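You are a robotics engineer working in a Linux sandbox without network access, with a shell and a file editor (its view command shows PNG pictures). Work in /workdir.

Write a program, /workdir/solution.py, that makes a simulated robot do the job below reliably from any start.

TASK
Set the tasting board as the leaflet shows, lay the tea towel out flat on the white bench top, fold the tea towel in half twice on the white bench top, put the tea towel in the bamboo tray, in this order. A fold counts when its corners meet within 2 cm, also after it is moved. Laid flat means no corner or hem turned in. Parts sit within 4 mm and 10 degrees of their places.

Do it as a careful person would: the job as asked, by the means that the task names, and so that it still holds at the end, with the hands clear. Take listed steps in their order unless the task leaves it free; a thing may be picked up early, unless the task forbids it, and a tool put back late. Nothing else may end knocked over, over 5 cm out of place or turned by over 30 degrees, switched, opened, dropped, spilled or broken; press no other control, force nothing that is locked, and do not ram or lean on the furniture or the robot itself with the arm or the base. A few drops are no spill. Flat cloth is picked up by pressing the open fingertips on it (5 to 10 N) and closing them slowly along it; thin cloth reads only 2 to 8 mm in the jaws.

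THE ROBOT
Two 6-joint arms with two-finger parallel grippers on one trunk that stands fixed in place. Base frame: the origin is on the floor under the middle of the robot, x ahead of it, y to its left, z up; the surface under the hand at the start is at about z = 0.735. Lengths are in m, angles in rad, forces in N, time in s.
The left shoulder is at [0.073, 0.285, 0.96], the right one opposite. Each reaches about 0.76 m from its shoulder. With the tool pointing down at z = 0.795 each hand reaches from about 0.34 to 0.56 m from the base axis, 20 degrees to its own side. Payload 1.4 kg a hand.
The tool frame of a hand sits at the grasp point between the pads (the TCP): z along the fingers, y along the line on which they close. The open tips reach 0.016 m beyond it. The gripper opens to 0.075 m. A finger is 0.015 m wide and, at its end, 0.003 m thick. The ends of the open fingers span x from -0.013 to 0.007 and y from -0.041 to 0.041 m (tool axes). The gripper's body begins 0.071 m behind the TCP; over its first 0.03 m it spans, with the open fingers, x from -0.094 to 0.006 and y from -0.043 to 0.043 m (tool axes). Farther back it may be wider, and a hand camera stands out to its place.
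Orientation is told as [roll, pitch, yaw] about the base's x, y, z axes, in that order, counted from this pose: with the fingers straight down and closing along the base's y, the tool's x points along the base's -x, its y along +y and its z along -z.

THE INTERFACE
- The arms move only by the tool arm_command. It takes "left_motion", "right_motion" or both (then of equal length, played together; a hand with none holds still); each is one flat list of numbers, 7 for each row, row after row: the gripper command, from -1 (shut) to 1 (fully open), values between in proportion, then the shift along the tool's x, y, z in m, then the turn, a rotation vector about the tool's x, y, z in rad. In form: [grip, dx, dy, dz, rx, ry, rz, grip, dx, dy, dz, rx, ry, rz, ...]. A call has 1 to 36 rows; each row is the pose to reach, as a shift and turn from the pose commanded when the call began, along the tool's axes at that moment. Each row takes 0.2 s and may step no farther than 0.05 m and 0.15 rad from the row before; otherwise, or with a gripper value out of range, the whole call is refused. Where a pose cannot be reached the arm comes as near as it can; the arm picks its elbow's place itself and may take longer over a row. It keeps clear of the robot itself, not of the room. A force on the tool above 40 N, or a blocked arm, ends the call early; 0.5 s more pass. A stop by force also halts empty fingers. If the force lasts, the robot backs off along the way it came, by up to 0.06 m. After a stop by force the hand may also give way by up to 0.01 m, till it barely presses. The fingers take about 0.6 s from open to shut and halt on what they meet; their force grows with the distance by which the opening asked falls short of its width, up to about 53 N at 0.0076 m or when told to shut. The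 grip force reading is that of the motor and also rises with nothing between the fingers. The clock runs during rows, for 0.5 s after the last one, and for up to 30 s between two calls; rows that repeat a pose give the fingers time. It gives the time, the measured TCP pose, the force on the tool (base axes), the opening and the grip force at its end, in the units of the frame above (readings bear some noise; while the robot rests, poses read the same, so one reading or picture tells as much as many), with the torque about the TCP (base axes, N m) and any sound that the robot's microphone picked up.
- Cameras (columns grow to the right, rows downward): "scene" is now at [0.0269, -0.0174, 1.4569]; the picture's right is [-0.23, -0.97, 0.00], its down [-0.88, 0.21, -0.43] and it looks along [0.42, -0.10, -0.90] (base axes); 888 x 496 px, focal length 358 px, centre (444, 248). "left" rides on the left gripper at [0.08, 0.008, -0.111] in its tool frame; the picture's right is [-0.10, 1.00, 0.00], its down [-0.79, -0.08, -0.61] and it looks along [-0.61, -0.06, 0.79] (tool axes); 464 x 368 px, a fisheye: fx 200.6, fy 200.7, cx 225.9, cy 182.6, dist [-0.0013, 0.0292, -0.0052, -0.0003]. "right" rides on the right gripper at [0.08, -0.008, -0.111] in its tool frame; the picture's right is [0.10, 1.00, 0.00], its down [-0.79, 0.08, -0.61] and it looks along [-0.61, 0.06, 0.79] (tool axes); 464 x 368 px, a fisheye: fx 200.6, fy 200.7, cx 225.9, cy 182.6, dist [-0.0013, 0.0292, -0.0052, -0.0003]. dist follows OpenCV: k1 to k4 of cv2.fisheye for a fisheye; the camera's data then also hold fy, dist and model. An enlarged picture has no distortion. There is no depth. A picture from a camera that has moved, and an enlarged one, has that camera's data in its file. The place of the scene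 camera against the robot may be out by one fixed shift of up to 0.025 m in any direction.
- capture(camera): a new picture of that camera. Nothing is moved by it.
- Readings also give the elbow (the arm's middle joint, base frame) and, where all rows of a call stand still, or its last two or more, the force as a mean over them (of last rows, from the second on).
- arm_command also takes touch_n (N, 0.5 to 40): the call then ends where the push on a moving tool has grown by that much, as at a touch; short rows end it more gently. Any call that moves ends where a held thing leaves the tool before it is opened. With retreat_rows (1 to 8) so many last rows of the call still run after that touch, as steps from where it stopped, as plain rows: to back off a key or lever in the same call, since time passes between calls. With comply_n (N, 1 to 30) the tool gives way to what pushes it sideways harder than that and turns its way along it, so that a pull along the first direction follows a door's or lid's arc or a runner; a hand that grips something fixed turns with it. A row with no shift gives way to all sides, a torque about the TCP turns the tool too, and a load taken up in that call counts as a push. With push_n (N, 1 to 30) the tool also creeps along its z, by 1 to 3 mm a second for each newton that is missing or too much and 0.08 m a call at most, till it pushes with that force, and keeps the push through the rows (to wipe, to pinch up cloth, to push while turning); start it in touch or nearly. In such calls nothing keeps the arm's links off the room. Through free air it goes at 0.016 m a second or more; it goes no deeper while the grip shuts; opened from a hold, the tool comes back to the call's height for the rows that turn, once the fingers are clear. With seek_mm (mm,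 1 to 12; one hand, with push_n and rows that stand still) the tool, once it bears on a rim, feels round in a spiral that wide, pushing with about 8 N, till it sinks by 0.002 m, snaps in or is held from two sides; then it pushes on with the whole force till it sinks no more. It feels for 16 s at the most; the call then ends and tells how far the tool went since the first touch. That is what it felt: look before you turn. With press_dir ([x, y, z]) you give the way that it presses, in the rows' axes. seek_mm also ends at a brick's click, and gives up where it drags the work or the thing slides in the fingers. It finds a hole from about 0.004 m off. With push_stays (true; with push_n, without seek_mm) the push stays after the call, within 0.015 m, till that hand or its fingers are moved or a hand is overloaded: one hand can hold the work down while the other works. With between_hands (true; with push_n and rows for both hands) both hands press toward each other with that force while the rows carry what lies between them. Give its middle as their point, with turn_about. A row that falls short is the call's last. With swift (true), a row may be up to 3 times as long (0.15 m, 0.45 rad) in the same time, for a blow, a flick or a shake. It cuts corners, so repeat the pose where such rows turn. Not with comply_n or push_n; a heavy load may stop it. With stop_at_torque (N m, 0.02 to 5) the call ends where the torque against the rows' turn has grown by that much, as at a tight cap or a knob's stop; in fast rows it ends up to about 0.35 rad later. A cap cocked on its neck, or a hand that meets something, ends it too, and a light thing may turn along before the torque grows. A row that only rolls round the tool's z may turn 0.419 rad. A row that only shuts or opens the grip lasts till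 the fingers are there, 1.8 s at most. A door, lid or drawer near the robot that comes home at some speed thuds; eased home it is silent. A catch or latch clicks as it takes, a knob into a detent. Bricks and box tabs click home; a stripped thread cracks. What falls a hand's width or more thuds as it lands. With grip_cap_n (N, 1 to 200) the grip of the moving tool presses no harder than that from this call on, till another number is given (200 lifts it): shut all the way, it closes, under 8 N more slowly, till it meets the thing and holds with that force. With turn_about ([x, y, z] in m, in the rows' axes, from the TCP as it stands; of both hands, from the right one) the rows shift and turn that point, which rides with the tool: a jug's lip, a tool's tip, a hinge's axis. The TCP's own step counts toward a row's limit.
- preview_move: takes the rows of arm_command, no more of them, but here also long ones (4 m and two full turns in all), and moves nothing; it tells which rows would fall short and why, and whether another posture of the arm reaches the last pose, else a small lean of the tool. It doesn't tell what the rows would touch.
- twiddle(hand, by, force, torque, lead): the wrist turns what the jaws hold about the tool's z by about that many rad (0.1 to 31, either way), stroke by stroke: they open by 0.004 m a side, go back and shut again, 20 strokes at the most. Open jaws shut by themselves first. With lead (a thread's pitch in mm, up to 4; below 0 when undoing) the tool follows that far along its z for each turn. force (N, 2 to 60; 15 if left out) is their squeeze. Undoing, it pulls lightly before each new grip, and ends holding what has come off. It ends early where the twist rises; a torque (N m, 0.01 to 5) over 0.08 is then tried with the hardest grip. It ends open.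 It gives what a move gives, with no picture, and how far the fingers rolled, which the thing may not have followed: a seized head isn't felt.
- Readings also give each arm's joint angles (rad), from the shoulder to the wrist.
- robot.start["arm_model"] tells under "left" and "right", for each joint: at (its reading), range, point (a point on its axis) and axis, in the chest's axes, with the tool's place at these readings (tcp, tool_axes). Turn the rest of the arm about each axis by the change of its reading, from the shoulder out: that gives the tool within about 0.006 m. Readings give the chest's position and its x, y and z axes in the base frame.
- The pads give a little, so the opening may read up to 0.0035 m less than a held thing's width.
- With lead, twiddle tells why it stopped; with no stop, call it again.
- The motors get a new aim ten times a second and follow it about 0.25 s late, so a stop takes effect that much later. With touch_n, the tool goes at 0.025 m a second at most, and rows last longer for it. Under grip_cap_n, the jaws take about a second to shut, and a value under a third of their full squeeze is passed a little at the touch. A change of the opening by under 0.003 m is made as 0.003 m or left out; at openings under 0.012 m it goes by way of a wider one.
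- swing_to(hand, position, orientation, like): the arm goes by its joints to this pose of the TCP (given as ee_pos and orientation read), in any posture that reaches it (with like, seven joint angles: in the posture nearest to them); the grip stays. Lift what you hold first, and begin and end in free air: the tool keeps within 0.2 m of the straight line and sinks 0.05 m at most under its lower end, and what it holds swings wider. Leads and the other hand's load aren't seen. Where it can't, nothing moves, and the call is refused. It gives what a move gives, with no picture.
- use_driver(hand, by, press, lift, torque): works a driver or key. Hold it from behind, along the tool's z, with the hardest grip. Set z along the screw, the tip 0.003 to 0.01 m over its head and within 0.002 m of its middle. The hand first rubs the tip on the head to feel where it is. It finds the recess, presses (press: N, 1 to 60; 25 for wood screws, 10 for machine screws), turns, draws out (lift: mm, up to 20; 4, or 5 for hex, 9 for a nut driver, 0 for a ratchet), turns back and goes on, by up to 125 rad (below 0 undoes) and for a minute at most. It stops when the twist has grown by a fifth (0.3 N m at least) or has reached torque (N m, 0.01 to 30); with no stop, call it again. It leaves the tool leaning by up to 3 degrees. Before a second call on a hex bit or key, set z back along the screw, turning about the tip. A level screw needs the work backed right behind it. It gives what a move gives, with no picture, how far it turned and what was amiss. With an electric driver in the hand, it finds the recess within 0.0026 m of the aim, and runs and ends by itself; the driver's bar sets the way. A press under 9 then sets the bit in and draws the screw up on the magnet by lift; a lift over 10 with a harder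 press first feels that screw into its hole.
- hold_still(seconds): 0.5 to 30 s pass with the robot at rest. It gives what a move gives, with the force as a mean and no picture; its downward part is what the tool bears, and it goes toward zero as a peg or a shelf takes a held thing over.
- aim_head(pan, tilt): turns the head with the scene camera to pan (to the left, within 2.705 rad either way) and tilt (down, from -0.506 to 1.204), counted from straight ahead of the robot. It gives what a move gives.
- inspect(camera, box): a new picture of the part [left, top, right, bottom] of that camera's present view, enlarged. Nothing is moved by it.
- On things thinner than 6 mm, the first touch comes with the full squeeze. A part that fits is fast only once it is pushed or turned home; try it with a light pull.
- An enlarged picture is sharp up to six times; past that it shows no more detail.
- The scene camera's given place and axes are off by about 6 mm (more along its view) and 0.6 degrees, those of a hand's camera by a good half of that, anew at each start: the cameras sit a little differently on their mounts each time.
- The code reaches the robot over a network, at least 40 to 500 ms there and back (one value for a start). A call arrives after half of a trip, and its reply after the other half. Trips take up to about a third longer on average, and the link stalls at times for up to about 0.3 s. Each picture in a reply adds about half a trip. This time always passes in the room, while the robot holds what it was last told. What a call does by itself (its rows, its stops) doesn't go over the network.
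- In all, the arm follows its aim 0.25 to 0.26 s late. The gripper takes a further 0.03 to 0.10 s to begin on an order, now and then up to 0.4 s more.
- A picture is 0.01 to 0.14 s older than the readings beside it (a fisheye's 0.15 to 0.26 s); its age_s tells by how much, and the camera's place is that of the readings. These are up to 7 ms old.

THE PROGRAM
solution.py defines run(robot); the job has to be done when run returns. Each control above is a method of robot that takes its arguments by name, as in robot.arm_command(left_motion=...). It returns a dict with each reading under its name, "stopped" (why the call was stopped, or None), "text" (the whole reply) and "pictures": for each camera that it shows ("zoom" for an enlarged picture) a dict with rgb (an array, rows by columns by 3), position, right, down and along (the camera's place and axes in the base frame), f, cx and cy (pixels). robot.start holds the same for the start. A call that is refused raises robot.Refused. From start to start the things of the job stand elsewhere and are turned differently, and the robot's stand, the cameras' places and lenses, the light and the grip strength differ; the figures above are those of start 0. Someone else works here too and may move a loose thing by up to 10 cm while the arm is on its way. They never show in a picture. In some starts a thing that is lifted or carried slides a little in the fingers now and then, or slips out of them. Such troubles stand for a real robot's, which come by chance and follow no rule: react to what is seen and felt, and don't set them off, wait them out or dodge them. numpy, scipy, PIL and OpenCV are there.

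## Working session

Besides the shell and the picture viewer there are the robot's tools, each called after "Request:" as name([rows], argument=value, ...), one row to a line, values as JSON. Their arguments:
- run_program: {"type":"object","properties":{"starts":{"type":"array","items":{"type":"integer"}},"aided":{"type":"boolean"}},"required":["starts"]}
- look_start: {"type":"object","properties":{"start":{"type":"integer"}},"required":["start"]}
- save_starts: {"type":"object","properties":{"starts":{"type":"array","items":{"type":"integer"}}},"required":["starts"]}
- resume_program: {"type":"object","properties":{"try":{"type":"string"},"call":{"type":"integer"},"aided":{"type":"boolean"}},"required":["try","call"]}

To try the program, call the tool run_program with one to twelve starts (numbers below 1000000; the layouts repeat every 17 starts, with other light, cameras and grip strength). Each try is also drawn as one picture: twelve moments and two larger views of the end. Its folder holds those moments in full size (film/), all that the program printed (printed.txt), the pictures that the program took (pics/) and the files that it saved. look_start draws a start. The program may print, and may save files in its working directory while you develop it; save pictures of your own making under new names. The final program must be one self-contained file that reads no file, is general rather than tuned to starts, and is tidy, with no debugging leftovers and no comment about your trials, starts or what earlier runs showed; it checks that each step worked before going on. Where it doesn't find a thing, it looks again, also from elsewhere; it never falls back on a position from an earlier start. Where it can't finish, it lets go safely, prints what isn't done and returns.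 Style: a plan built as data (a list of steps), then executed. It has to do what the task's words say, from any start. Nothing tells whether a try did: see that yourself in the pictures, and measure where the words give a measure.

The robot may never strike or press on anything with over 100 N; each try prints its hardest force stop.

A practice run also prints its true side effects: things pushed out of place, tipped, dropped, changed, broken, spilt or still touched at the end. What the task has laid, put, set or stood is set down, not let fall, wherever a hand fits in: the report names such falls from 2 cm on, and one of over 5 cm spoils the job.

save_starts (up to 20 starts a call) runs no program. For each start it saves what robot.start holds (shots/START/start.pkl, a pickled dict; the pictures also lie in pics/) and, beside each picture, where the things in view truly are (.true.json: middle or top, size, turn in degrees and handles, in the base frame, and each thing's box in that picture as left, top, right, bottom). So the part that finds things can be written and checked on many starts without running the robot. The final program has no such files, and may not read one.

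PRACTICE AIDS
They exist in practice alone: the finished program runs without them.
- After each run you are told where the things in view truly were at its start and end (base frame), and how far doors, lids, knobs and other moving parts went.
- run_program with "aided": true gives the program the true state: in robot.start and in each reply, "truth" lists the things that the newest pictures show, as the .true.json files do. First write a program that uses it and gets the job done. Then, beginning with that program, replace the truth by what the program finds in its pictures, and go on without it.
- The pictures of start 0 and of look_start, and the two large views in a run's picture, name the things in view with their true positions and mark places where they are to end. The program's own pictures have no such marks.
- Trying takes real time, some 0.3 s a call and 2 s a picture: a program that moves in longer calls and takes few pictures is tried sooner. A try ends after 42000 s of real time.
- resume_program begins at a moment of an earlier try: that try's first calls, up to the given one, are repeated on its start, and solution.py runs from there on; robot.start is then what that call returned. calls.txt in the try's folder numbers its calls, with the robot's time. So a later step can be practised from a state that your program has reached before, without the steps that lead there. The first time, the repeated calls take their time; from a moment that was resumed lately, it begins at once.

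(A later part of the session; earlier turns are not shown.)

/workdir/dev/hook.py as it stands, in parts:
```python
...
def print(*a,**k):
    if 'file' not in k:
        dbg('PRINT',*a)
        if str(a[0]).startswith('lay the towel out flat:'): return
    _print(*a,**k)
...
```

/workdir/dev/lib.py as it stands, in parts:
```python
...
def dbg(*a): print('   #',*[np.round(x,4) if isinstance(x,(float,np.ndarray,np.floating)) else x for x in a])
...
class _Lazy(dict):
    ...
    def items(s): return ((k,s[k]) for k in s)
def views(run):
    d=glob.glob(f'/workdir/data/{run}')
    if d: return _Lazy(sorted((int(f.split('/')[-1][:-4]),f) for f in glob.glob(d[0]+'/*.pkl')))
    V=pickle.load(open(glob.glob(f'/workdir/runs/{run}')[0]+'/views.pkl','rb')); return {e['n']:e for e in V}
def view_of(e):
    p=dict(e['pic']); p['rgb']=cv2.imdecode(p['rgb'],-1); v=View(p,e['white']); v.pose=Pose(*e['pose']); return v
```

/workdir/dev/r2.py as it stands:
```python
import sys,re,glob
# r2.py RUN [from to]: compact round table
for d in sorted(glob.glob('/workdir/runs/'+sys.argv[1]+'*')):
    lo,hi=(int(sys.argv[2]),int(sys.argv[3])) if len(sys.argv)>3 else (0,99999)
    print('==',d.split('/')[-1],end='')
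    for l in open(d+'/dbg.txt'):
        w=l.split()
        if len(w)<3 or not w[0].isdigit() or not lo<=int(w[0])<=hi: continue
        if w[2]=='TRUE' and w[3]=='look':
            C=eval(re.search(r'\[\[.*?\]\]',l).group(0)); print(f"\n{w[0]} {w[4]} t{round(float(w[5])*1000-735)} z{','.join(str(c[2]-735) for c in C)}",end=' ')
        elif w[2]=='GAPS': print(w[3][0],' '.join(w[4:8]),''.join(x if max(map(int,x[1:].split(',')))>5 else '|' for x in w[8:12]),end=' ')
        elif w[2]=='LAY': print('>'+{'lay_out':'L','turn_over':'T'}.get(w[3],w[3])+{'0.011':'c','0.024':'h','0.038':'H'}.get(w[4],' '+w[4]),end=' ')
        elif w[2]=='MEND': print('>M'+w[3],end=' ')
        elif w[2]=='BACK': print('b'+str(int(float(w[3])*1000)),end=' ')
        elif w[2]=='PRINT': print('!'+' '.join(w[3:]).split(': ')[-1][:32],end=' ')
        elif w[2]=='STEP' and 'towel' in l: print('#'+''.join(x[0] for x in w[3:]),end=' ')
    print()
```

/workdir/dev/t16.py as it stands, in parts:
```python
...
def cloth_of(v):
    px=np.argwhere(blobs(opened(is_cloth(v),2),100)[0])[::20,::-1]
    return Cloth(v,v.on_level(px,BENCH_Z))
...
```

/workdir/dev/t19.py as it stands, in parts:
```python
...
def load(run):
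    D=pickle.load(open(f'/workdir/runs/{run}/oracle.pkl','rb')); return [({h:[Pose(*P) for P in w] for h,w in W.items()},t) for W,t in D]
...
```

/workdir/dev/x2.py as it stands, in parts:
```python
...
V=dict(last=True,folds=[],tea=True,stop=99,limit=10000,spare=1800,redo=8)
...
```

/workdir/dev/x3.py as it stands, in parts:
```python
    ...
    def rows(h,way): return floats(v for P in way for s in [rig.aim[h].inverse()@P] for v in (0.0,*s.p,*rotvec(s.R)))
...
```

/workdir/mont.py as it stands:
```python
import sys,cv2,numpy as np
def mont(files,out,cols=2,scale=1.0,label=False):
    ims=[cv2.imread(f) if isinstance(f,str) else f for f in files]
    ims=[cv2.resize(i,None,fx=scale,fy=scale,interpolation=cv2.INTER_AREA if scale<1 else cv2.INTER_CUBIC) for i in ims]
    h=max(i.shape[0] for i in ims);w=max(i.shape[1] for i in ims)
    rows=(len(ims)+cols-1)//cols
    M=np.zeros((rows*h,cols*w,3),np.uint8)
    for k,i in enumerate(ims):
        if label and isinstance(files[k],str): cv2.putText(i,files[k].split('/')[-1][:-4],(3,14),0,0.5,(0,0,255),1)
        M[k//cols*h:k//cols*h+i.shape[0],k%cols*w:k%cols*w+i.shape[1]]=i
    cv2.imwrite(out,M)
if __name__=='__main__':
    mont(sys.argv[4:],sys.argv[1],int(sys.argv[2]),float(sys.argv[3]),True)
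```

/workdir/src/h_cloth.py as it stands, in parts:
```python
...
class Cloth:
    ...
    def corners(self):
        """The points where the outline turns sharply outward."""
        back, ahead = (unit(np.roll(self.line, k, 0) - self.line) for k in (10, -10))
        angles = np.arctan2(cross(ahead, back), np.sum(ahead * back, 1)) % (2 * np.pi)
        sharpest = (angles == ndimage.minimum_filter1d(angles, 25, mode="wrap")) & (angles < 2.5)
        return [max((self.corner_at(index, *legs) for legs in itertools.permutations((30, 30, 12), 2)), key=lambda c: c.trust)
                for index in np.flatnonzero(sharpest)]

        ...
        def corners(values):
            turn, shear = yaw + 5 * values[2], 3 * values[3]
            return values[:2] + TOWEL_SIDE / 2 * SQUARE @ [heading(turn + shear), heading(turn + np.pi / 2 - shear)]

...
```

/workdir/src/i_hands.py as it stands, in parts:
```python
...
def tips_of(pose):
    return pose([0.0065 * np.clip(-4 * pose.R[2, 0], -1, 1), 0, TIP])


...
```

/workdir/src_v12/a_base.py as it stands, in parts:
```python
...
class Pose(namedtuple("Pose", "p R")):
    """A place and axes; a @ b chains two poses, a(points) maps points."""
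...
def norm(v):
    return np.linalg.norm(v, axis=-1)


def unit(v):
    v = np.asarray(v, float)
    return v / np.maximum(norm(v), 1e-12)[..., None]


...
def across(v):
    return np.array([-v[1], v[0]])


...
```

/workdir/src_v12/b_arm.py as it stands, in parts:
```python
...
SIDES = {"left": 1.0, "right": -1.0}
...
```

```bash
cd /workdir/dev; ls ../runs | cut -c1-3 | uniq -c | tail -8 | tr '\n' ';'; echo; for r in 063 064; do python3 r2.py $r | awk '/^==/{print; n=0; done=0; next} !done{print substr($0,1,110); if ($0 ~ />M|>T|spread/) done=1}'; done | sed 's/the fingers didn.t get a good ho/miss/' | awk '{ if ($2+0>0 && $2+0<0.7 && $0 !~ /^==/) printf "%s%s ", $2, ($0 ~ /miss/ ? "m" : ($0 ~ /shake/ ? "s" : "")); else print }'
```

```text
      1 057;      1 058;      1 059;      1 060;      2 061;     12 062;      1 063;     12 064;
== 063_start172!the hand's camera doesn't show t !the hand's camera doesn't show t 
== 064_start237!no loose teapot is in view !no loose teapot is in view !no loose teapot is in view !no loose teapot is in view !no loose teapot is in view !no loose teapot is in view !no loose teapot is in view !the tasting board doesn't show c !'teapot' !'teapot' !'teapot' !'teapot' !'teapot' !'teapot' !'teapot' !'teapot' !no loose cup is in view !no loose cup is in view !no loose cup is in view !no loose cup is in view !no loose cup is in view !no loose cup is in view !no loose cup is in view !no loose cup is in view !no loose cup is in view !no loose cup is in view !no loose cup is in view !no loose cup is in view !the tasting board doesn't show c !no loose cup is in view !no loose cup is in view !no loose cup is in view !no loose cup is in view !no loose cup is in view !no loose cup is in view !no loose cup is in view !no loose cup is in view !no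 loose cup is in view !no loose cup is in view !no loose cup is in view #lttof !the tray isn't where it was !the tray isn't where it was !the tray isn't where it was !the tray isn't where it was !the tray isn't where it was !the tray isn't where it was !the tray isn't where it was !the tray isn't where it was !the tray isn't where it was !the tray isn't where it was !the tray isn't where it was !the tray isn't where it was !the tray isn't where it was !the tray isn't where it was !the tray isn't where it was !the tray isn't where it was !the tray isn't where it was !the tray isn't where it was !the tray isn't where it was !the tray isn't where it was !the tray isn't where it was !the tray isn't where it was !the tray isn't where it was !the tray isn't where it was !the tray isn't where it was !the tray isn't where it was !the tray isn't where it was !the tray isn't where it was !the tray isn't where it was !the tray isn't where it was !the tray isn't where it was !the tray isn't where it was !the tray isn't where it was !the tray isn't where it was !the tray isn't where it was !the tray isn't where it was !the tray isn't where it was !the tray isn't where it was !the tray isn't where it was !the tray isn't where it was !spread FAILED 0.34 [1 1 1 1] n60 #lttof !the tray isn't where it was !the tray isn't where it was !the tray isn't where it was !the tray isn't where it was !the tray isn't where it was !the tray isn't where it was !the tray isn't where it was !the tray isn't where it was !the tray isn't where it was !the tray isn't where it was !the tray isn't where it was !the tray isn't where it was !the tray isn't where it was !the tray isn't where it was !the tray isn't where it was !the tray isn't where it was !the tray isn't where it was !the tray isn't where it was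 !the tray isn't where it was !the tray isn't where it was !the tray isn't where it was !the tray isn't where it was !the tray isn't where it was !the tray isn't where it was !the tray isn't where it was !the tray isn't where it was !the tray isn't where it was !the tray isn't where it was !the tray isn't where it was !the tray isn't where it was !the tray isn't where it was !the tray isn't where it was !the tray isn't where it was !the tray isn't where it was !the tray isn't where it was !the tray isn't where it was !the tray isn't where it was !the tray isn't where it was !the tray isn't where it was !the tray isn't where it was !spread FAILED 0.34 [1 1 1 1] n84 #lttof !the tray isn't where it was !the tray isn't where it was !the tray isn't where it was !the tray isn't where it was !the tray isn't where it was !the tray isn't where it was !the tray isn't where it was !the tray isn't where it was !the tray isn't where it was !the tray isn't where it was !the tray isn't where it was !the tray isn't where it was !the tray isn't where it was !the tray isn't where it was !the tray isn't where it was !the tray isn't where it was !the tray isn't where it was !the tray isn't where it was !the tray isn't where it was !the tray isn't where it was !the tray isn't where it was !the tray isn't where it was !the tray isn't where it was !the tray isn't where it was !the tray isn't where it was !the tray isn't where it was !the tray isn't where it was !the tray isn't where it was !the tray isn't where it was !the tray isn't where it was !the tray isn't where it was !the tray isn't where it was !the tray isn't where it was !the tray isn't where it was !the tray isn't where it was !the tray isn't where it was !the tray isn't where it was !the tray isn't where it was !the tray isn't where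 it was !the tray isn't where it was !spread FAILED 0.34 [1 1 1 1] n10 #lttof !the tray isn't where it was !the tray isn't where it was !the tray isn't where it was !the tray isn't where it was !the tray isn't where it was !the tray isn't where it was !the tray isn't where it was !the tray isn't where it was !the tray isn't where it was !the tray isn't where it was !the tray isn't where it was !the tray isn't where it was !the tray isn't where it was !the tray isn't where it was !the tray isn't where it was !the tray isn't where it was !the tray isn't where it was !the tray isn't where it was !the tray isn't where it was !the tray isn't where it was !the tray isn't where it was !the tray isn't where it was !the tray isn't where it was !the tray isn't where it was !the tray isn't where it was !the tray isn't where it was !the tray isn't where it was !the tray isn't where it was !the tray isn't where it was !the tray isn't where it was !the tray isn't where it was !the tray isn't where it was !the tray isn't where it was !the tray isn't where it was !the tray isn't where it was !the tray isn't where it was !the tray isn't where it was !the tray isn't where it was !the tray isn't where it was !the tray isn't where it was !spread FAILED 0.34 [1 1 1 1] n13 #lttof !the tray isn't where it was !the tray isn't where it was !the tray isn't where it was !the tray isn't where it was !the tray isn't where it was !the tray isn't where it was !the tray isn't where it was !the tray isn't where it was !the tray isn't where it was !the tray isn't where it was !the tray isn't where it was !the tray isn't where it was !the tray isn't where it was !the tray isn't where it was !the tray isn't where it was !the tray isn't where it was !the tray isn't where it was !the tray isn't where it was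 !the tray isn't where it was !the tray isn't where it was !the tray isn't where it was !the tray isn't where it was !the tray isn't where it was !the tray isn't where it was !the tray isn't where it was !the tray isn't where it was !the tray isn't where it was !the tray isn't where it was !the tray isn't where it was !the tray isn't where it was !the tray isn't where it was !the tray isn't where it was !the tray isn't where it was !the tray isn't where it was !the tray isn't where it was !the tray isn't where it was !the tray isn't where it was !the tray isn't where it was !the tray isn't where it was !the tray isn't where it was !spread FAILED 0.34 [1 1 1 1] n15 #lttof !the tray isn't where it was !the tray isn't where it was !the tray isn't where it was !the tray isn't where it was !the tray isn't where it was !the tray isn't where it was !the tray isn't where it was !the tray isn't where it was !the tray isn't where it was !the tray isn't where it was !the tray isn't where it was !the tray isn't where it was !the tray isn't where it was !the tray isn't where it was !the tray isn't where it was !the tray isn't where it was !the tray isn't where it was !the tray isn't where it was !the tray isn't where it was !the tray isn't where it was !the tray isn't where it was !the tray isn't where it was !the tray isn't where it was !the tray isn't where it was !the tray isn't where it was !the tray isn't where it was !the tray isn't where it was !the tray isn't where it was !the tray isn't where it was !the tray isn't where it was !the tray isn't where it was !the tray isn't where it was !the tray isn't where it was !the tray isn't where it was !the tray isn't where it was !the tray isn't where it was !the tray isn't where it was !the tray isn't where it was !the tray isn't where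 it was !the tray isn't where it was !spread FAILED 0.34 [1 1 1 1] n18 #lttof !the tray isn't where it was !the tray isn't where it was !the tray isn't where it was !the tray isn't where it was !the tray isn't where it was !the tray isn't where it was !the tray isn't where it was !the tray isn't where it was !the tray isn't where it was !the tray isn't where it was !the tray isn't where it was !the tray isn't where it was !the tray isn't where it was !the tray isn't where it was !the tray isn't where it was !the tray isn't where it was !the tray isn't where it was !the tray isn't where it was !the tray isn't where it was !the tray isn't where it was !the tray isn't where it was !the tray isn't where it was !the tray isn't where it was !the tray isn't where it was !the tray isn't where it was !the tray isn't where it was !the tray isn't where it was !the tray isn't where it was !the tray isn't where it was !the tray isn't where it was !the tray isn't where it was !the tray isn't where it was !the tray isn't where it was !the tray isn't where it was !the tray isn't where it was !the tray isn't where it was !the tray isn't where it was !the tray isn't where it was !the tray isn't where it was !the tray isn't where it was !spread FAILED 0.34 [1 1 1 1] n20 #lttof !the tray isn't where it was !the tray isn't where it was !the tray isn't where it was !the tray isn't where it was !the tray isn't where it was !the tray isn't where it was !the tray isn't where it was !the tray isn't where it was !the tray isn't where it was !the tray isn't where it was !the tray isn't where it was !the tray isn't where it was !the tray isn't where it was !the tray isn't where it was !the tray isn't where it was !the tray isn't where it was !the tray isn't where it was !the tray isn't where it was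 !the tray isn't where it was !the tray isn't where it was !the tray isn't where it was !the tray isn't where it was !the tray isn't where it was !the tray isn't where it was !the tray isn't where it was !the tray isn't where it was !the tray isn't where it was !the tray isn't where it was !the tray isn't where it was !the tray isn't where it was !the tray isn't where it was !the tray isn't where it was !the tray isn't where it was !the tray isn't where it was !the tray isn't where it was !the tray isn't where it was !the tray isn't where it was !the tray isn't where it was !the tray isn't where it was !the tray isn't where it was !spread FAILED 0.34 [1 1 1 1] n22 #lttof !the tray isn't where it was !the tray isn't where it was !the tray isn't where it was !the tray isn't where it was !the tray isn't where it was !the tray isn't where it was !the tray isn't where it was !the tray isn't where it was !the tray isn't where it was !the tray isn't where it was !the tray isn't where it was !the tray isn't where it was !the tray isn't where it was !the tray isn't where it was !the tray isn't where it was !the tray isn't where it was !the tray isn't where it was !the tray isn't where it was !the tray isn't where it was !the tray isn't where it was !the tray isn't where it was !the tray isn't where it was !the tray isn't where it was !the tray isn't where it was !the tray isn't where it was !the tray isn't where it was !the tray isn't where it was !the tray isn't where it was !the tray isn't where it was !the tray isn't where it was !the tray isn't where it was !the tray isn't where it was !the tray isn't where it was !the tray isn't where it was !the tray isn't where it was !the tray isn't where it was !the tray isn't where it was !the tray isn't where it was !the tray isn't where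 it was !the tray isn't where it was !spread FAILED 0.34 [1 1 1 1] n25 
== 064_start238!the cup doesn't go into its plac #lttof 
0.32 0.38 0.26 0.49 573 0.7 t26 z1,5,1,1 >Lc 
0.69m 0.68 0.58 724 0.89 t24 z1,4,14,19 F 27/12 20/10 29/14 10/12 |6,1,4||16,6,1|2,2,7 >M10 
== 064_start239#lttof 
0.33 0.47 384 0.76 t40 z2,1,6,3 >Lc 
418 0.89 t24 z1,1,1,2 F 3/3 8/6 36/9 34/26 ||11,21,28|| >M9 
== 064_start240!the teapot doesn't go into its p #lttof 
0.31 0.52 468 0.95 t20 z1,1,2,1 F 12/9 4/3 1/1 19/13 ||||11,5,0 >M13 
== 064_start241!the hand's camera doesn't show t #lttof 
0.35 0.46m 0.46 0.63 0.63 477 0.92 t22 z2,2,1,1 F 2/2 2/4 42/9 3/2 ||4,5,15|12,3,0| >M9 
== 064_start242#lttof 
0.31 0.38 0.4 0.48 0.67 0.62m 0.63 0.59 0.38 0.39 635 0.7 t27 z16,1,11,1 >Lc !miss 
668 0.72 t30 z4,1,2,1 >Lc 
708 0.72 t36 z5,1,1,2 >Lc !miss 
746 0.71 t35 z5,1,1,2 >Lc !miss 
775 0.74 t35 z5,1,1,2 >Lc !miss 
808 0.73 t37 z3,2,1,1 >Lc 
841 0.88 t19 z3,1,15,1 F 26/7 52/25 3/3 31/20 |4,0,15|||6,6,18 >Th 
== 064_start243#lttof 
0.3s 0.38 0.6 383 0.75 t23 z1,1,1,1 >Lc !miss 
417 0.76 t23 z1,1,1,1 F 46/14 110/28 28/19 2/2 |6,3,47|73,28,5|| >Lc 
452 0.85 t19 z6,1,1,1 F 78/21 0/2 33/28 21/16 |21,5,0|||20,12,31 >Lc !miss 
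483 0.88 t17 z9,1,2,1 F 75/33 4/5 39/28 10/9 |16,1,0|||11,3,15 >Lc 
516 0.83 t18 z7,1,1,12 F 42/28 37/11 44/3 1/3 |7,0,3|26,29,32|| >M9 
== 064_start244!the hand's camera doesn't show t #lttof 
0.31 0.44 374 0.72 t41 z2,1,1,1 >Lc 
412 0.94 t20 z1,2,1,2 F 2/2 18/15 5/2 18/11 ||||7,2,0 >M1 
== 064_start245#lttof 
0.33 0.51m 0.51m 0.51m 0.52 438 0.74 t37 z1,1,6,1 >Lc !miss 
465 0.74 t37 z1,1,5,1 >Lc 
500 0.75 t22 z2,1,7,1 >Lc 
531 0.74 t15 z9,1,1,1 >Lc 
0.69 0.67 630 0.86 t28 z1,1,3,1 F 39/30 53/8 7/7 2/2 |4,14,40|19,8,0|| >Th 
== 064_start247!the hand's camera doesn't show t #lttof 
0.31 0.56 0.6 441 0.98 t12 z1,1,1,1 F 9/5 2/3 0/1 3/3 |||| !spread 0.98 [1 1 1 1] n451 t914 #fttih 
== 064_start248#lttof 
0.3 0.5 365 0.96 t30 z1,3,1,30 F 5/7 19/21 2/3 3/3 |||| >M1 
== 064_start249!the hand's camera doesn't show t !the hand's camera doesn't show t !the hand's camera doesn't show t !the cup isn't where it was !the cup isn't where it was !the cup isn't where it was !the cup isn't where it was #lttof 
0.3 0.57 0.52 638 0.92 t25 z1,1,1,1 F 2/4 3/3 30/15 33/19 ||0,0,6||14,8,1 >M13 
```

```bash
cd /workdir/dev; head -c 1500 ../runs/064_start237/dbg.txt > /tmp/d237; cp /tmp/d237 ../runs/064_start237/dbg.txt 2>&1; python3 tv.py 4 390 064_start239:418 064_start240:468 064_start241:477 064_start244:412 064_start247:441 064_start248:365 064_start249:638 064_start243:483 >/dev/null
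```

```text
(no output)
```

View /workdir/pics/a.png

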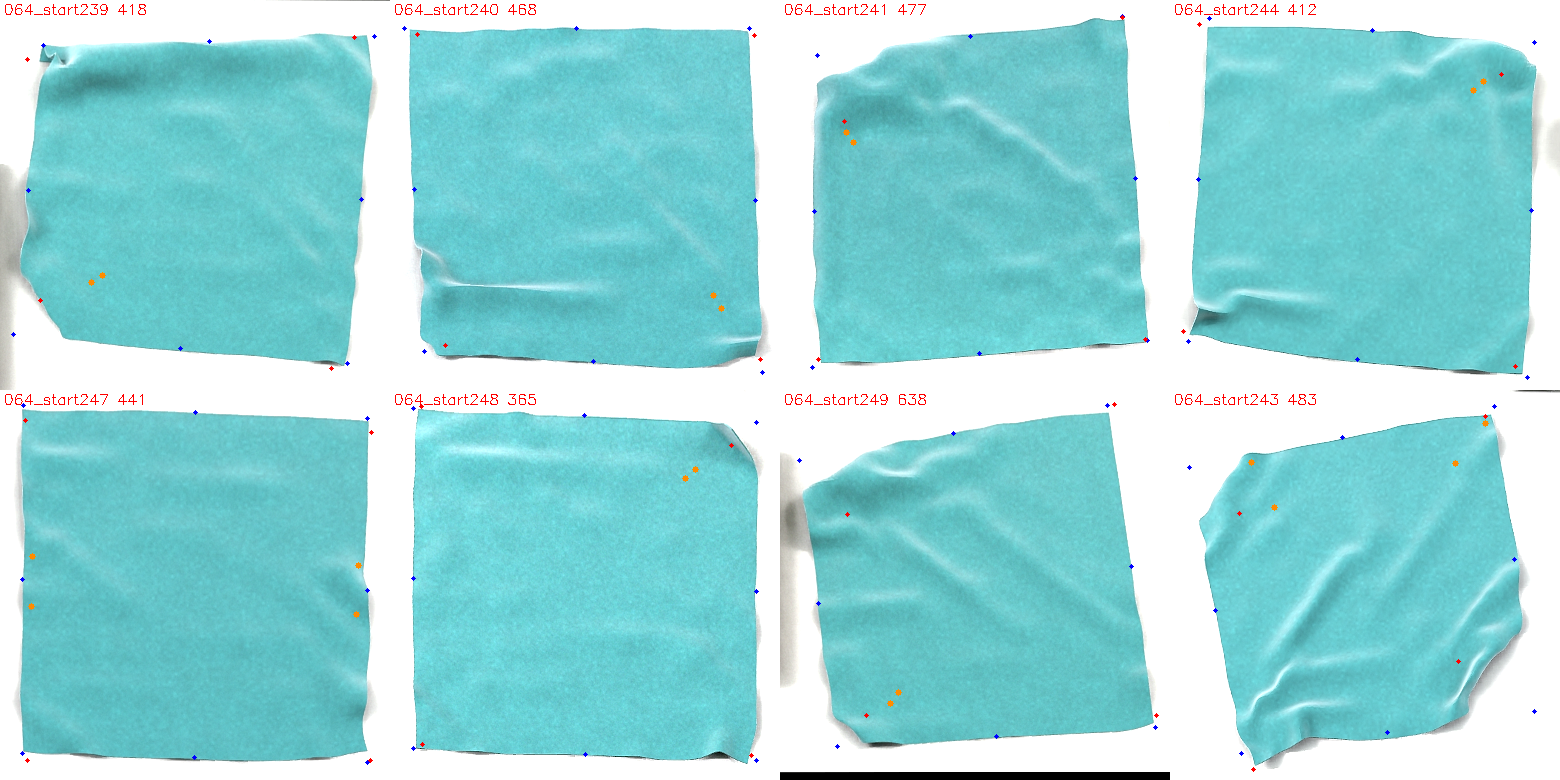

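```bash
cd /workdir/dev; cat hook.py; python3 - <<'E'
import pickle
M=pickle.load(open('/workdir/runs/064_start240/marks.pkl','rb'))
print(len(M)); print(M[3]); print([m['tag'] for m in M[:30]])
E
cat t67.py | head -50
```

```text
import time as _time, pickle as _pickle, traceback as _tb
np.set_printoptions(precision=3,suppress=True,linewidth=200)
_log=open('dbg.txt','w'); _S=dict(n=0,rig=None,t0=_time.time())
import os as _os
_D='/workdir/data/'+_os.path.basename(_os.getcwd()); _os.makedirs(_D,exist_ok=True); _cf=open(_D+'/calls.pks','wb')
def _towel():
    t=[x for x in _S.get('truth') or [] if x['name']=='tea towel' and 'own_corners' in x]; return t[0] if t else None
def dbg(*a):
    if a and isinstance(a[0],str) and a[0]=='TRUE':
        t=_towel(); r=_S['rig']
        if not t: return
        C=np.array(t['own_corners']); _S.setdefault('marks',[]).append(dict(n=_S['n'],tag=a[1],C=C,open=t.get('lies_open'),top=t['top_z'],tools={h:tuple(r.pose(h)) for h in SIDES},w={h:r.width(h) for h in SIDES}))
        a=a+(t.get('lies_open'),t['top_z'],(C*1000).round().astype(int).tolist(),*[(h[0],(tips_of(r.pose(h))*1000).round().astype(int).tolist(),round(r.width(h)*1000,1)) for h in SIDES if r.pose(h).p[0]>0.1])
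    r=_S['rig']; t=r.state.get('clock',0) if r else 0
    print(f"{_S['n']:4d} {t:6.1f}",*[np.round(x,4) if isinstance(x,(float,np.ndarray,np.floating)) else x for x in a],file=_log,flush=True)
_call=Rig.call
def _c(self,tool,**k):
    _S['rig']=self; r=_call(self,tool,**k); _S['n']+=1
    if _S['n']==1: _S['t0']=_time.time()
    if tool=='arm_command':
        _pickle.dump(dict(n=_S['n'],k=k,aim={h:tuple(self.aim[h]) for h in SIDES},st={a:b for a,b in r.items() if a not in('pictures','truth')}),_cf); _cf.flush()
        if r['stopped'] or 'out of reach' in r['text']: dbg('STOP',(r['stopped'] or '')[:80],*[(h[0],self.pose(h).p.round(3).tolist(),r[h+'_contact_force']) for h in SIDES],'gap %.3f'%arms_gap({h:self.reading(h) for h in SIDES},hand_balls(0.03)))
    if r.get('truth') is not None: _S['truth']=r['truth']
    return r
Rig.call=_c
_view=Rig.view
def _v(self,camera,picture,white=None):
    v=_view(self,camera,picture,white)
    _pickle.dump(dict(n=_S['n'],cam=camera,pic={k:(cv2.imencode('.png',x)[1] if k=='rgb' else x) for k,x in picture.items()},white=v.white,pose=tuple(v.pose),truth=_S.get('truth'),tools={h:tuple(self.pose(h)) for h in SIDES},state={k:x for k,x in self.state.items() if k not in('pictures','text','truth','arm_model')}),open(f"{_D}/{_S['n']}.pkl",'wb'))
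    return v
Rig.view=_v
_print=print
def print(*a,**k):
    if 'file' not in k:
        dbg('PRINT',*a)
        if str(a[0]).startswith('lay the towel out flat:'): return
    _print(*a,**k)
_run=run
def run(robot):
    try: globals().get('main',_run)(robot)
    except Exception:
        dbg(_tb.format_exc()); _print(_tb.format_exc()[-600:])
    finally:
        _pickle.dump(_S.get('marks',[]),open('marks.pkl','wb')); _print('real',int(_time.time()-_S['t0']),'clock',_S['rig'].state.get('clock'),'calls',_S['n'])
583
{'n': 414, 'tag': 'lifted', 'C': array([[ 0.494,  0.098,  0.748],
       [ 0.447,  0.032,  0.736],
       [ 0.542, -0.08 ,  0.736],
       [ 0.553,  0.079,  0.736]]), 'open': 0.29, 'top': 0.778, 'tools': {'left': (array([0.48780028, 0.07637049, 0.76730834]), array([[-0.60053013,  0.47928415,  0.64003927],
       [ 0.32598456,  0.87765662, -0.35135869],
       [-0.73013535, -0.00235856, -0.68329847]])), 'right': (array([ 0.54828433, -0.07364398,  0.76561039]), array([[-0.84364717, -0.42701213,  0.32545368],
       [-0.39283029,  0.9041396 ,  0.16797602],
       [-0.36598335,  0.01386443, -0.93051811]]))}, 'w': {'left': 0.0031, 'right': 0.0023}}
['look', 'pressed', 'shut', 'lifted', 'hung', 'ready', 'laid', 'down', 'opened', 'look', 'pressed', 'shut', 'lifted', 'hung', 'ready', 'laid', 'down', 'opened', 'look', 'above', 'splayed', 'pulled', 'look', 'pressed', 'stroked', 'ironed', 'crimp', 'crimp', 'crimp', 'look']
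from lib import *
rows=[]
for d in sorted(glob.glob('/workdir/runs/'+sys.argv[1]+'*')):
    try: M=pickle.load(open(d+'/marks.pkl','rb')); C=pickle.load(open(d+'/calls.pkl','rb'))
    except Exception: continue
    ns=np.array([c['n'] for c in C])
    for h in SIDES:
        R=[]
        for i,m in enumerate(M[:-1]):
            s=M[i+1]
            if m['tag']!='pressed' or s['tag']!='shut' or m['tools'][h][0][2]>0.78: continue
            st=C[np.searchsorted(ns,m['n'],'right')-1]['st']; st2=C[np.searchsorted(ns,s['n'],'right')-1]['st']; off=(m['tools'][h][0]-np.array(st[h+'_ee_pos']))*1e3
            A,B=Pose(*m['tools'][h]),Pose(*s['tools'][h]); k=C[np.searchsorted(ns,m['n'],'right')]['k'][h+'_motion'][-7:]
            if abs(k[2])<0.012: continue
            out=-np.sign(k[2])*A.R[:,1]; j=np.argmin(norm(m['C']-tips_of(A)))
            R.append((d[-3:]+h[0],m['n'],off,s['w'][h]*1e3,m['w'][h]*1e3,-out[2],np.sign(k[2])*B.R[2,1],math.acos(-A.R[2,2]),-(B.p-A.p)@out*1e3,(B.p-A.p)[2]*1e3,st[h+'_contact_force'][2],st2[h+'_contact_force'][2],norm(m['C'][j]-tips_of(A))*1e3,-(s['C'][j]-m['C'][j])@out*1e3,m['open']))
        if R:
            med=np.median([r[2] for r in R[:8]],0); rows+=[(r[0],r[1],*(r[2]-med),*r[3:]) for r in R if norm((r[2]-med)[:2])<20]
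print('off3 w open dip dip2 lean slid dz F F2 corner moved open')
for r in rows:
    if r[5]<0.6: print(r[0],r[1],*[f'{x:.0f}' if i not in(5,6,7,14) else f'{x:.2f}' for i,x in enumerate(r[2:])])
A=np.array([r[2:] for r in rows]); miss=A[:,3]<0.6; print(len(A),miss.sum())
for name,c,ed in (('dip',5,[-1,-.02,0,.02,.04,.06,1]),('dip2',6,[-1,-.04,-.02,0,.02,.04,.06,1]),('lean',7,[0,.1,.3,.55,1]),('slid',8,[-9,5,10,15,20,40]),('F',10,[-9,5,7,9,11,40]),('F2',11,[-9,3,5,7,9,11,40]),('opening',4,[0,41.5,45,60]),('open',14,[0,.45,.65,.85,1.1]),('offz',2,[-50,-8,-4,0,4,50])):
    print(name,*[f"<{b}:{miss[(A[:,c]>=a)&(A[:,c]<b)].sum()}/{((A[:,c]>=a)&(A[:,c]<b)).sum()}" for a,b in zip(ed,ed[1:])])
```

```bash
cd /workdir/dev; cat > u1.py <<'E'
from lib import *
from t16 import cloth_of
# builds u1_RUN.pkl: per start, marks with (for looks) outline, depth of the true corners inside the outline, camera offset
out={}
for d in sorted(glob.glob('/workdir/runs/'+sys.argv[1]+'*')):
    name=d.split('/')[-1]
    try: M=pickle.load(open(d+'/marks.pkl','rb')); V=views(name)
    except Exception as x: print(name,x); continue
    L=[m for m in M if m['tag']=='look' and m['n'] in V]; offs=[]
    if len(L)<3: continue
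    for m in L:
        try: c=cloth_of(view_of(V[m['n']]))
        except Exception: continue
        m['line']=c.line.astype(np.float32); m['eye']=c.eye; m['corners']=[(q.point,q.trust) for q in c.corners()]
        for p,t in m['corners']:
            j=np.argmin(norm(m['C'][:,:2]-p))
            if t>0.45 and norm(m['C'][j,:2]-p)<0.025 and m['C'][j,2]<0.738: offs.append([*p,*(m['C'][j,:2]-p)])
    if len(offs)<6: continue
    O=np.array(offs); A=np.c_[np.ones(len(O)),O[:,:2]-O[:,:2].mean(0)]; w=np.ones(len(O))
    for _ in range(5):
        B=np.linalg.lstsq(np.r_[A*w[:,None],0.3*np.eye(3)[1:]],np.r_[O[:,2:]*w[:,None],np.zeros((2,2))],rcond=None)[0]; w=1/np.sqrt(1+(norm(A@B-O[:,2:])/0.003)**2)
    for m in M:
        m['S']=m['C'].copy(); m['S'][:,:2]-=np.c_[np.ones(4),m['C'][:,:2]-O[:,:2].mean(0)]@B
        if 'line' in m:
            P=m['eye']+(m['S']-m['eye'])*((0.736-m['eye'][2])/(m['S'][:,2:]-m['eye'][2]))
            m['in']=np.array([cv2.pointPolygonTest(m['line']*1000,(float(p[0]*1000),float(p[1]*1000)),True) for p in P])
    out[name]=M; print(name,len(L),(B[0]*1e3).round(),np.median(norm(A@B-O[:,2:])*1e3).round(1),end='; '); del V
pickle.dump(out,open(f'u1_{sys.argv[1]}.pkl','wb'))
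E
(time python3 u1.py 064) 2>&1 | tail -5 & (python3 u1.py 062 2>&1 | tail -15); wait
```

```text
062_start221 [Errno 2] No such file or directory: '/workdir/runs/062_start221/views.pkl'
062_start222 [Errno 2] No such file or directory: '/workdir/runs/062_start222/views.pkl'
062_start223 [Errno 2] No such file or directory: '/workdir/runs/062_start223/views.pkl'
062_start224 [Errno 2] No such file or directory: '/workdir/runs/062_start224/views.pkl'
062_start225 [Errno 2] No such file or directory: '/workdir/runs/062_start225/views.pkl'
062_start226 [Errno 2] No such file or directory: '/workdir/runs/062_start226/views.pkl'
062_start227 [Errno 2] No such file or directory: '/workdir/runs/062_start227/views.pkl'
062_start228 [Errno 2] No such file or directory: '/workdir/runs/062_start228/views.pkl'
062_start229 [Errno 2] No such file or directory: '/workdir/runs/062_start229/views.pkl'
062_start232 [Errno 2] No such file or directory: '/workdir/runs/062_start232/views.pkl'
062_start235 [Errno 2] No such file or directory: '/workdir/runs/062_start235/marks.pkl'
062_start236 [Errno 2] No such file or directory: '/workdir/runs/062_start236/views.pkl'
064_start238 105 [4. 1.] 1.7; 064_start239 97 [-2. 11.] 1.1; 064_start240 95 [-5. -5.] 2.2; 064_start241 129 [2. 1.] 0.8; 064_start242 115 [ 4. -7.] 1.6; 064_start243 138 [-2.  4.] 1.4; 064_start244 109 [3. 6.] 1.2; 064_start245 91 [-15.  -4.] 1.2; 064_start247 109 [-7. -3.] 4.8; 064_start248 107 [ 3. -2.] 0.8; 064_start249 122 [ 6. -4.] 0.9; 
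real	0m47.120s
user	0m47.186s
sys	0m2.349s
```

```bash
cd /workdir/dev; cat > u2.py <<'E'
from lib import *
D=pickle.load(open('u1_064.pkl','rb'))
def state(m,j):
    z=m['C'][j,2]*1e3-735; d=m['in'][j]
    return 'T' if d>5 and z<3.5 else 'E' if d>5 else 'R' if z>=8 else 'ok'   # tucked, ear/covered, raised
def lays(D):
  for name,M in D.items():
    kinds={int(l.split()[0]):l.split()[3:5] for l in open(f'../runs/{name}/dbg.txt') if ' LAY ' in l}
    I=[i for i,m in enumerate(M) if m['tag']=='look']
    for a,b in zip(I,I[1:]):
        S={m['tag']:m for m in M[a+1:b]}
        k=[v for n,v in kinds.items() if M[a]['n']<=n<M[b]['n']]
        if k and 'in' in M[a] and 'in' in M[b]: yield name,{'0.011':'Lc'}.get(k[0][1],'Lh' if k[0][0]=='lay_out' else k[0][0][:2]),M[a],S,M[b]
if __name__=='__main__':
  from collections import Counter
  T=Counter(); rows=[]
  for name,kind,A,S,B in lays(D):
    if 'ready' not in S or 'opened' not in S: continue
    for j in range(4):
        dist={h:norm(S['hung']['S'][j]-tips_of(Pose(*S['hung']['tools'][h]))) for h in SIDES}; h=min(dist,key=dist.get); held=dist[h]<0.05
        if B['open']>0.7: T[kind,held,state(A,j),state(B,j)]+=1
        if held and kind=='Lc' and 'down' in S:
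            P=Pose(*S['pressed']['tools'][h]); Q=Pose(*S['shut']['tools'][h]); s=np.sign((P.p-Q.p)@P.R[:,1])
            def rel(t):
                X=Pose(*S[t]['tools'][h]); o=s*unit(X.R[:2,1]); v=S[t]['S'][j]-tips_of(X); return [v[:2]@o*1e3-S[t]['w'][h]*500,v[:2]@across(o)*1e3,v[2]*1e3]
            X=Pose(*S['laid']['tools'][h]); tr=unit((S['laid']['tools'][h][0]-S['ready']['tools'][h][0])[:2])
            rows.append((name[-3:],A['n'],h[0],j,state(A,j),state(B,j),B['in'][j],S['pressed']['w'][h]*1e3,S['shut']['w'][h]*1e3,s*unit(X.R[:2,1])@tr,*[rel(t) for t in('pressed','shut','hung','laid','down','opened')],B['open']))
  for kind in('Lc','Lh','tu'):
    for held in(True,False):
        print(kind,'held' if held else 'free',*[f"{a}->"+','.join(f"{b}{T[kind,held,a,b]}" for b in('ok','R','T','E')) for a in('ok','R','T','E')],sep='  ')
  f=lambda v:','.join('%d'%x for x in v)
  for r in sorted([r for r in rows if r[4]=='ok' and r[-1]>0.7],key=lambda r:r[5])[:70]: print(*r[:6],'%d'%r[6],'op%d w%.1f a%.1f'%r[7:10],*[f(v) for v in r[10:16]])
E
python3 u2.py
```

```text
Traceback (most recent call last):
  File "/workdir/dev/u2.py", line 26, in <module>
    X=Pose(*S['laid']['tools'][h]); tr=unit((S['laid']['tools'][h][0]-S['ready']['tools'][h][0])[:2])
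            ~^^^^^^^^
KeyError: 'laid'
```

```bash
cd /workdir/dev; sed -i "s/if 'ready' not in S or/if 'laid' not in S or 'ready' not in S or/" u2.py; python3 u2.py
```

```text
Lc  held  ok->ok48,R7,T6,E1  R->ok8,R5,T1,E3  T->ok3,R0,T15,E2  E->ok1,R3,T1,E6
Lc  free  ok->ok31,R8,T3,E1  R->ok8,R10,T0,E2  T->ok10,R10,T17,E1  E->ok10,R3,T5,E3
Lh  held  ok->ok119,R11,T15,E2  R->ok18,R26,T1,E1  T->ok2,R0,T5,E0  E->ok0,R0,T0,E0
Lh  free  ok->ok38,R21,T0,E0  R->ok44,R4,T0,E0  T->ok9,R25,T0,E1  E->ok36,R15,T7,E0
tu  held  ok->ok61,R27,T15,E31  R->ok2,R19,T0,E15  T->ok1,R0,T16,E8  E->ok0,R0,T0,E1
tu  free  ok->ok96,R37,T2,E1  R->ok41,R3,T4,E0  T->ok4,R8,T1,E3  E->ok0,R2,T0,E2
241 2313 r 2 ok E 8 op38 w1.9 a0.7 12,0,0 6,1,0 4,11,-9 5,25,-6 -7,26,-1 -29,39,6
238 2061 l 1 ok R -1 op41 w3.4 a0.8 -26,39,3 0,7,32 -4,7,30 -4,-2,33 -1,-2,34 -39,16,29
238 2094 l 2 ok R -2 op47 w2.1 a1.0 20,0,0 22,0,0 1,32,-31 15,-16,-18 9,-23,0 15,-19,10
242 808 r 2 ok R 0 op39 w1.9 a0.3 14,-9,0 7,-10,1 7,-17,-2 11,-20,-4 5,-26,1 9,-23,10
244 720 l 1 ok R -2 op46 w2.4 a0.5 9,2,5 12,3,5 6,0,-12 7,5,-14 13,3,5 9,2,6
245 1347 r 1 ok R -1 op41 w2.2 a0.9 30,15,6 37,7,6 12,11,-28 25,0,-22 38,4,-2 32,14,2
245 1698 l 0 ok R -1 op48 w1.9 a1.0 20,3,2 13,12,9 11,11,-38 33,0,-18 37,4,-2 25,-24,10
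248 787 r 3 ok R 0 op40 w2.0 a0.9 12,10,0 20,3,0 21,-6,-16 28,-5,-14 30,-4,7 26,-5,10
240 429 l 1 ok T 7 op40 w2.3 a0.8 4,-6,0 18,-2,0 7,-9,-19 9,-20,-16 7,-12,-3 6,-17,-2
242 668 r 3 ok T 20 op39 w2.4 a0.2 18,-23,0 21,-12,11 9,-3,-12 -9,1,-18 -1,13,3 -24,6,5
243 347 l 3 ok T 27 op46 w2.2 a0.2 23,33,0 31,9,0 -21,21,-34 -20,41,-20 -7,42,-1 -13,39,0
243 483 r 2 ok T 31 op47 w2.5 a0.2 10,1,0 10,-1,-1 -4,-2,-18 2,-14,-6 -2,-21,1 -34,-24,1
243 1643 r 2 ok T 6 op47 w1.8 a0.7 15,-2,-1 7,-4,-1 -9,0,-8 -5,-8,3 -1,-11,3 -60,-12,2
245 1347 l 0 ok T 24 op41 w1.6 a0.6 14,5,0 22,10,0 4,15,-19 0,24,-16 -16,18,-1 -59,17,0
238 686 l 1 ok ok -1 op41 w2.2 a-0.5 14,8,0 15,3,1 5,4,-11 7,1,-6 12,0,0 9,1,0
238 1789 l 2 ok ok -1 op48 w2.2 a0.7 11,-1,0 6,0,0 2,7,-14 4,14,-10 13,12,0 11,-2,0
239 384 l 0 ok ok -2 op46 w2.8 a0.9 15,-24,2 26,-5,1 13,-8,-24 1,6,-21 0,10,-2 -1,8,0
239 384 r 3 ok ok -2 op47 w2.8 a0.6 14,2,0 17,3,0 1,18,-14 1,11,-15 14,8,-1 10,9,0
239 2016 l 3 ok ok -1 op40 w2.5 a0.6 16,-2,0 18,2,2 1,2,-19 9,-18,-10 18,-14,0 12,-20,-1
239 2386 r 1 ok ok -8 op48 w2.5 a0.8 6,-13,0 9,-12,-1 3,-6,-12 4,-16,-2 7,-20,0 -15,-9,2
240 429 r 2 ok ok -1 op40 w1.6 a0.5 17,-2,-1 16,-3,0 12,-14,-8 14,-11,-6 12,-10,0 11,-11,-1
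240 2025 l 2 ok ok -1 op48 w2.3 a0.5 15,0,0 11,2,0 -1,3,-15 -3,9,-13 1,18,-2 4,17,-1
241 441 l 3 ok ok -1 op46 w2.2 a0.8 21,3,0 25,-2,0 20,-8,-20 26,-5,-18 30,-9,-1 32,8,0
241 911 l 0 ok ok 0 op41 w2.1 a0.6 15,2,0 7,2,0 2,1,0 4,1,-2 9,2,-1 1,0,-1
241 1754 l 0 ok ok 0 op38 w3.5 a0.7 12,0,4 14,11,0 9,5,0 10,11,-2 13,13,0 9,1,0
241 1754 r 1 ok ok -9 op41 w2.2 a0.7 5,-2,0 7,-2,0 -1,-2,-9 2,-4,-10 9,-4,-3 -11,0,-1
241 2278 l 2 ok ok -1 op48 w2.2 a0.5 10,7,-1 9,7,0 0,14,-14 0,14,-15 12,15,-1 14,10,-3
242 668 l 0 ok ok -2 op39 w1.9 a0.8 21,-6,0 15,-18,26 19,2,-3 22,-6,0 18,-14,14 2,-10,0
242 1542 l 0 ok ok -3 op39 w1.9 a0.6 14,-1,1 14,-4,0 7,-6,-12 10,-20,-2 9,-23,4 11,-22,0
243 417 l 0 ok ok -1 op47 w2.2 a0.5 12,-2,0 7,-1,0 7,-8,-13 8,-13,4 4,-16,4 14,-1,12
243 1643 l 1 ok ok 0 op47 w2.5 a0.4 14,7,0 16,5,0 5,1,-15 4,7,-15 14,9,0 13,5,0
243 2472 l 0 ok ok -1 op46 w2.5 a0.7 9,-8,0 3,-8,0 -4,-1,-4 -3,3,-2 -1,3,0 -4,2,-1
243 2472 r 1 ok ok -10 op46 w2.2 a-0.6 17,5,0 15,12,2 -2,-1,-16 7,12,-11 14,17,-3 10,16,0
244 336 r 3 ok ok -1 op40 w2.1 a0.3 17,-3,0 18,-10,0 13,-6,-11 13,-6,-12 22,-5,1 18,4,3
244 374 l 2 ok ok -1 op47 w1.9 a0.8 14,6,0 4,-9,4 1,-10,-12 6,-18,-6 -2,-33,0 -37,-28,0
244 374 r 3 ok ok 0 op47 w2.2 a0.6 18,0,1 22,-2,0 13,4,-18 17,-2,-17 23,0,0 22,-2,0
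244 821 r 2 ok ok -1 op40 w1.9 a0.8 12,1,0 11,1,-1 9,-9,-8 6,0,-2 7,0,0 23,0,-1
244 1404 r 2 ok ok -5 op41 w2.2 a0.0 17,-30,0 35,-12,0 26,-25,-27 15,-39,-21 21,-41,-3 -3,-40,0
244 1507 l 0 ok ok -1 op47 w1.8 a0.9 18,-1,0 11,-11,2 7,-5,-12 10,-14,-8 -3,-23,-1 -3,-10,-1
244 1507 r 1 ok ok 0 op47 w3.2 a0.6 -21,-33,3 8,-27,11 12,-32,4 10,-31,11 11,-31,10 -15,-38,-2
244 1627 l 0 ok ok -2 op41 w2.1 a0.5 11,-4,0 2,-3,0 -2,-4,-11 -1,0,-16 9,-2,-2 12,-5,0
244 2102 r 1 ok ok -1 op48 w2.7 a0.4 7,11,0 16,12,1 15,15,-3 17,14,-6 18,14,0 15,13,-1
245 403 r 2 ok ok -1 op48 w2.2 a0.3 12,-4,0 11,-3,0 13,7,-10 17,5,-9 19,1,1 23,-2,3
245 465 l 0 ok ok -3 op48 w2.6 a0.4 18,-6,0 17,8,0 -5,0,-40 -10,24,-21 -5,29,-2 9,28,-2
245 500 r 2 ok ok -3 op41 w1.9 a0.4 12,0,0 13,0,0 10,14,-5 14,12,-5 14,16,1 13,16,-1
245 595 l 3 ok ok 0 op47 w2.2 a0.2 13,2,0 15,9,0 6,10,-11 11,11,-6 17,10,-1 13,0,0
245 1698 r 1 ok ok 0 op47 w2.6 a0.6 10,1,0 10,4,0 6,3,-14 10,7,-12 14,8,0 13,7,1
245 2224 r 1 ok ok 0 op40 w2.6 a0.7 11,-6,0 12,-7,0 8,-7,-10 10,0,-10 12,-1,-2 11,-1,-1
245 2224 l 2 ok ok -1 op40 w1.9 a0.6 8,2,0 6,5,-1 15,8,-7 14,14,-8 18,19,0 18,7,0
247 405 l 1 ok ok -4 op46 w2.3 a0.7 16,-4,0 15,-4,0 12,0,-11 14,-7,-16 22,-4,-1 21,-7,-1
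247 405 r 2 ok ok -2 op46 w2.0 a0.7 14,0,0 11,0,0 5,-3,-24 15,3,-20 23,8,0 23,10,-4
247 787 r 3 ok ok -2 op46 w2.3 a0.1 15,0,0 17,4,0 4,3,-24 11,5,-19 22,5,-3 21,2,-3
247 1231 l 0 ok ok -4 op47 w3.6 a0.3 13,4,0 10,1,0 0,-8,-3 6,-4,-12 11,-4,0 16,0,0
248 327 l 1 ok ok 0 op40 w2.2 a0.7 9,1,0 8,0,0 1,2,-15 8,-1,-10 10,0,-1 7,1,-3
248 327 r 2 ok ok -1 op41 w1.8 a0.5 9,-4,0 0,-3,-1 -2,-20,-8 5,-27,-9 6,-26,-2 5,-28,-2
248 751 r 3 ok ok -1 op46 w2.4 a0.7 -31,-32,1 -1,-37,4 25,-37,-9 38,-4,-16 46,-17,0 4,-57,-6
248 787 l 2 ok ok 0 op40 w1.8 a0.7 14,8,0 18,-4,0 10,11,-11 18,0,-7 15,-8,0 21,1,2
248 1196 r 2 ok ok -1 op40 w1.8 a0.2 15,-3,0 13,-7,0 0,-11,-12 14,-14,-13 22,-6,-4 19,-2,-5
249 603 r 2 ok ok 0 op46 w1.8 a0.6 13,-1,-1 13,2,-1 3,9,-15 12,15,-10 14,17,-1 24,6,-3
249 1681 l 2 ok ok -1 op40 w2.0 a0.6 11,2,-1 3,1,0 -5,4,-12 2,4,-16 14,7,-1 10,4,-1
249 2435 l 0 ok ok 0 op47 w2.2 a1.0 10,-4,-1 7,-2,-1 10,3,-13 3,-16,-16 7,-6,-5 11,-4,-5
249 2975 l 2 ok ok -1 op48 w2.0 a-0.0 14,-5,0 22,2,0 2,-3,-20 17,2,-14 23,2,-3 20,-2,-3
```

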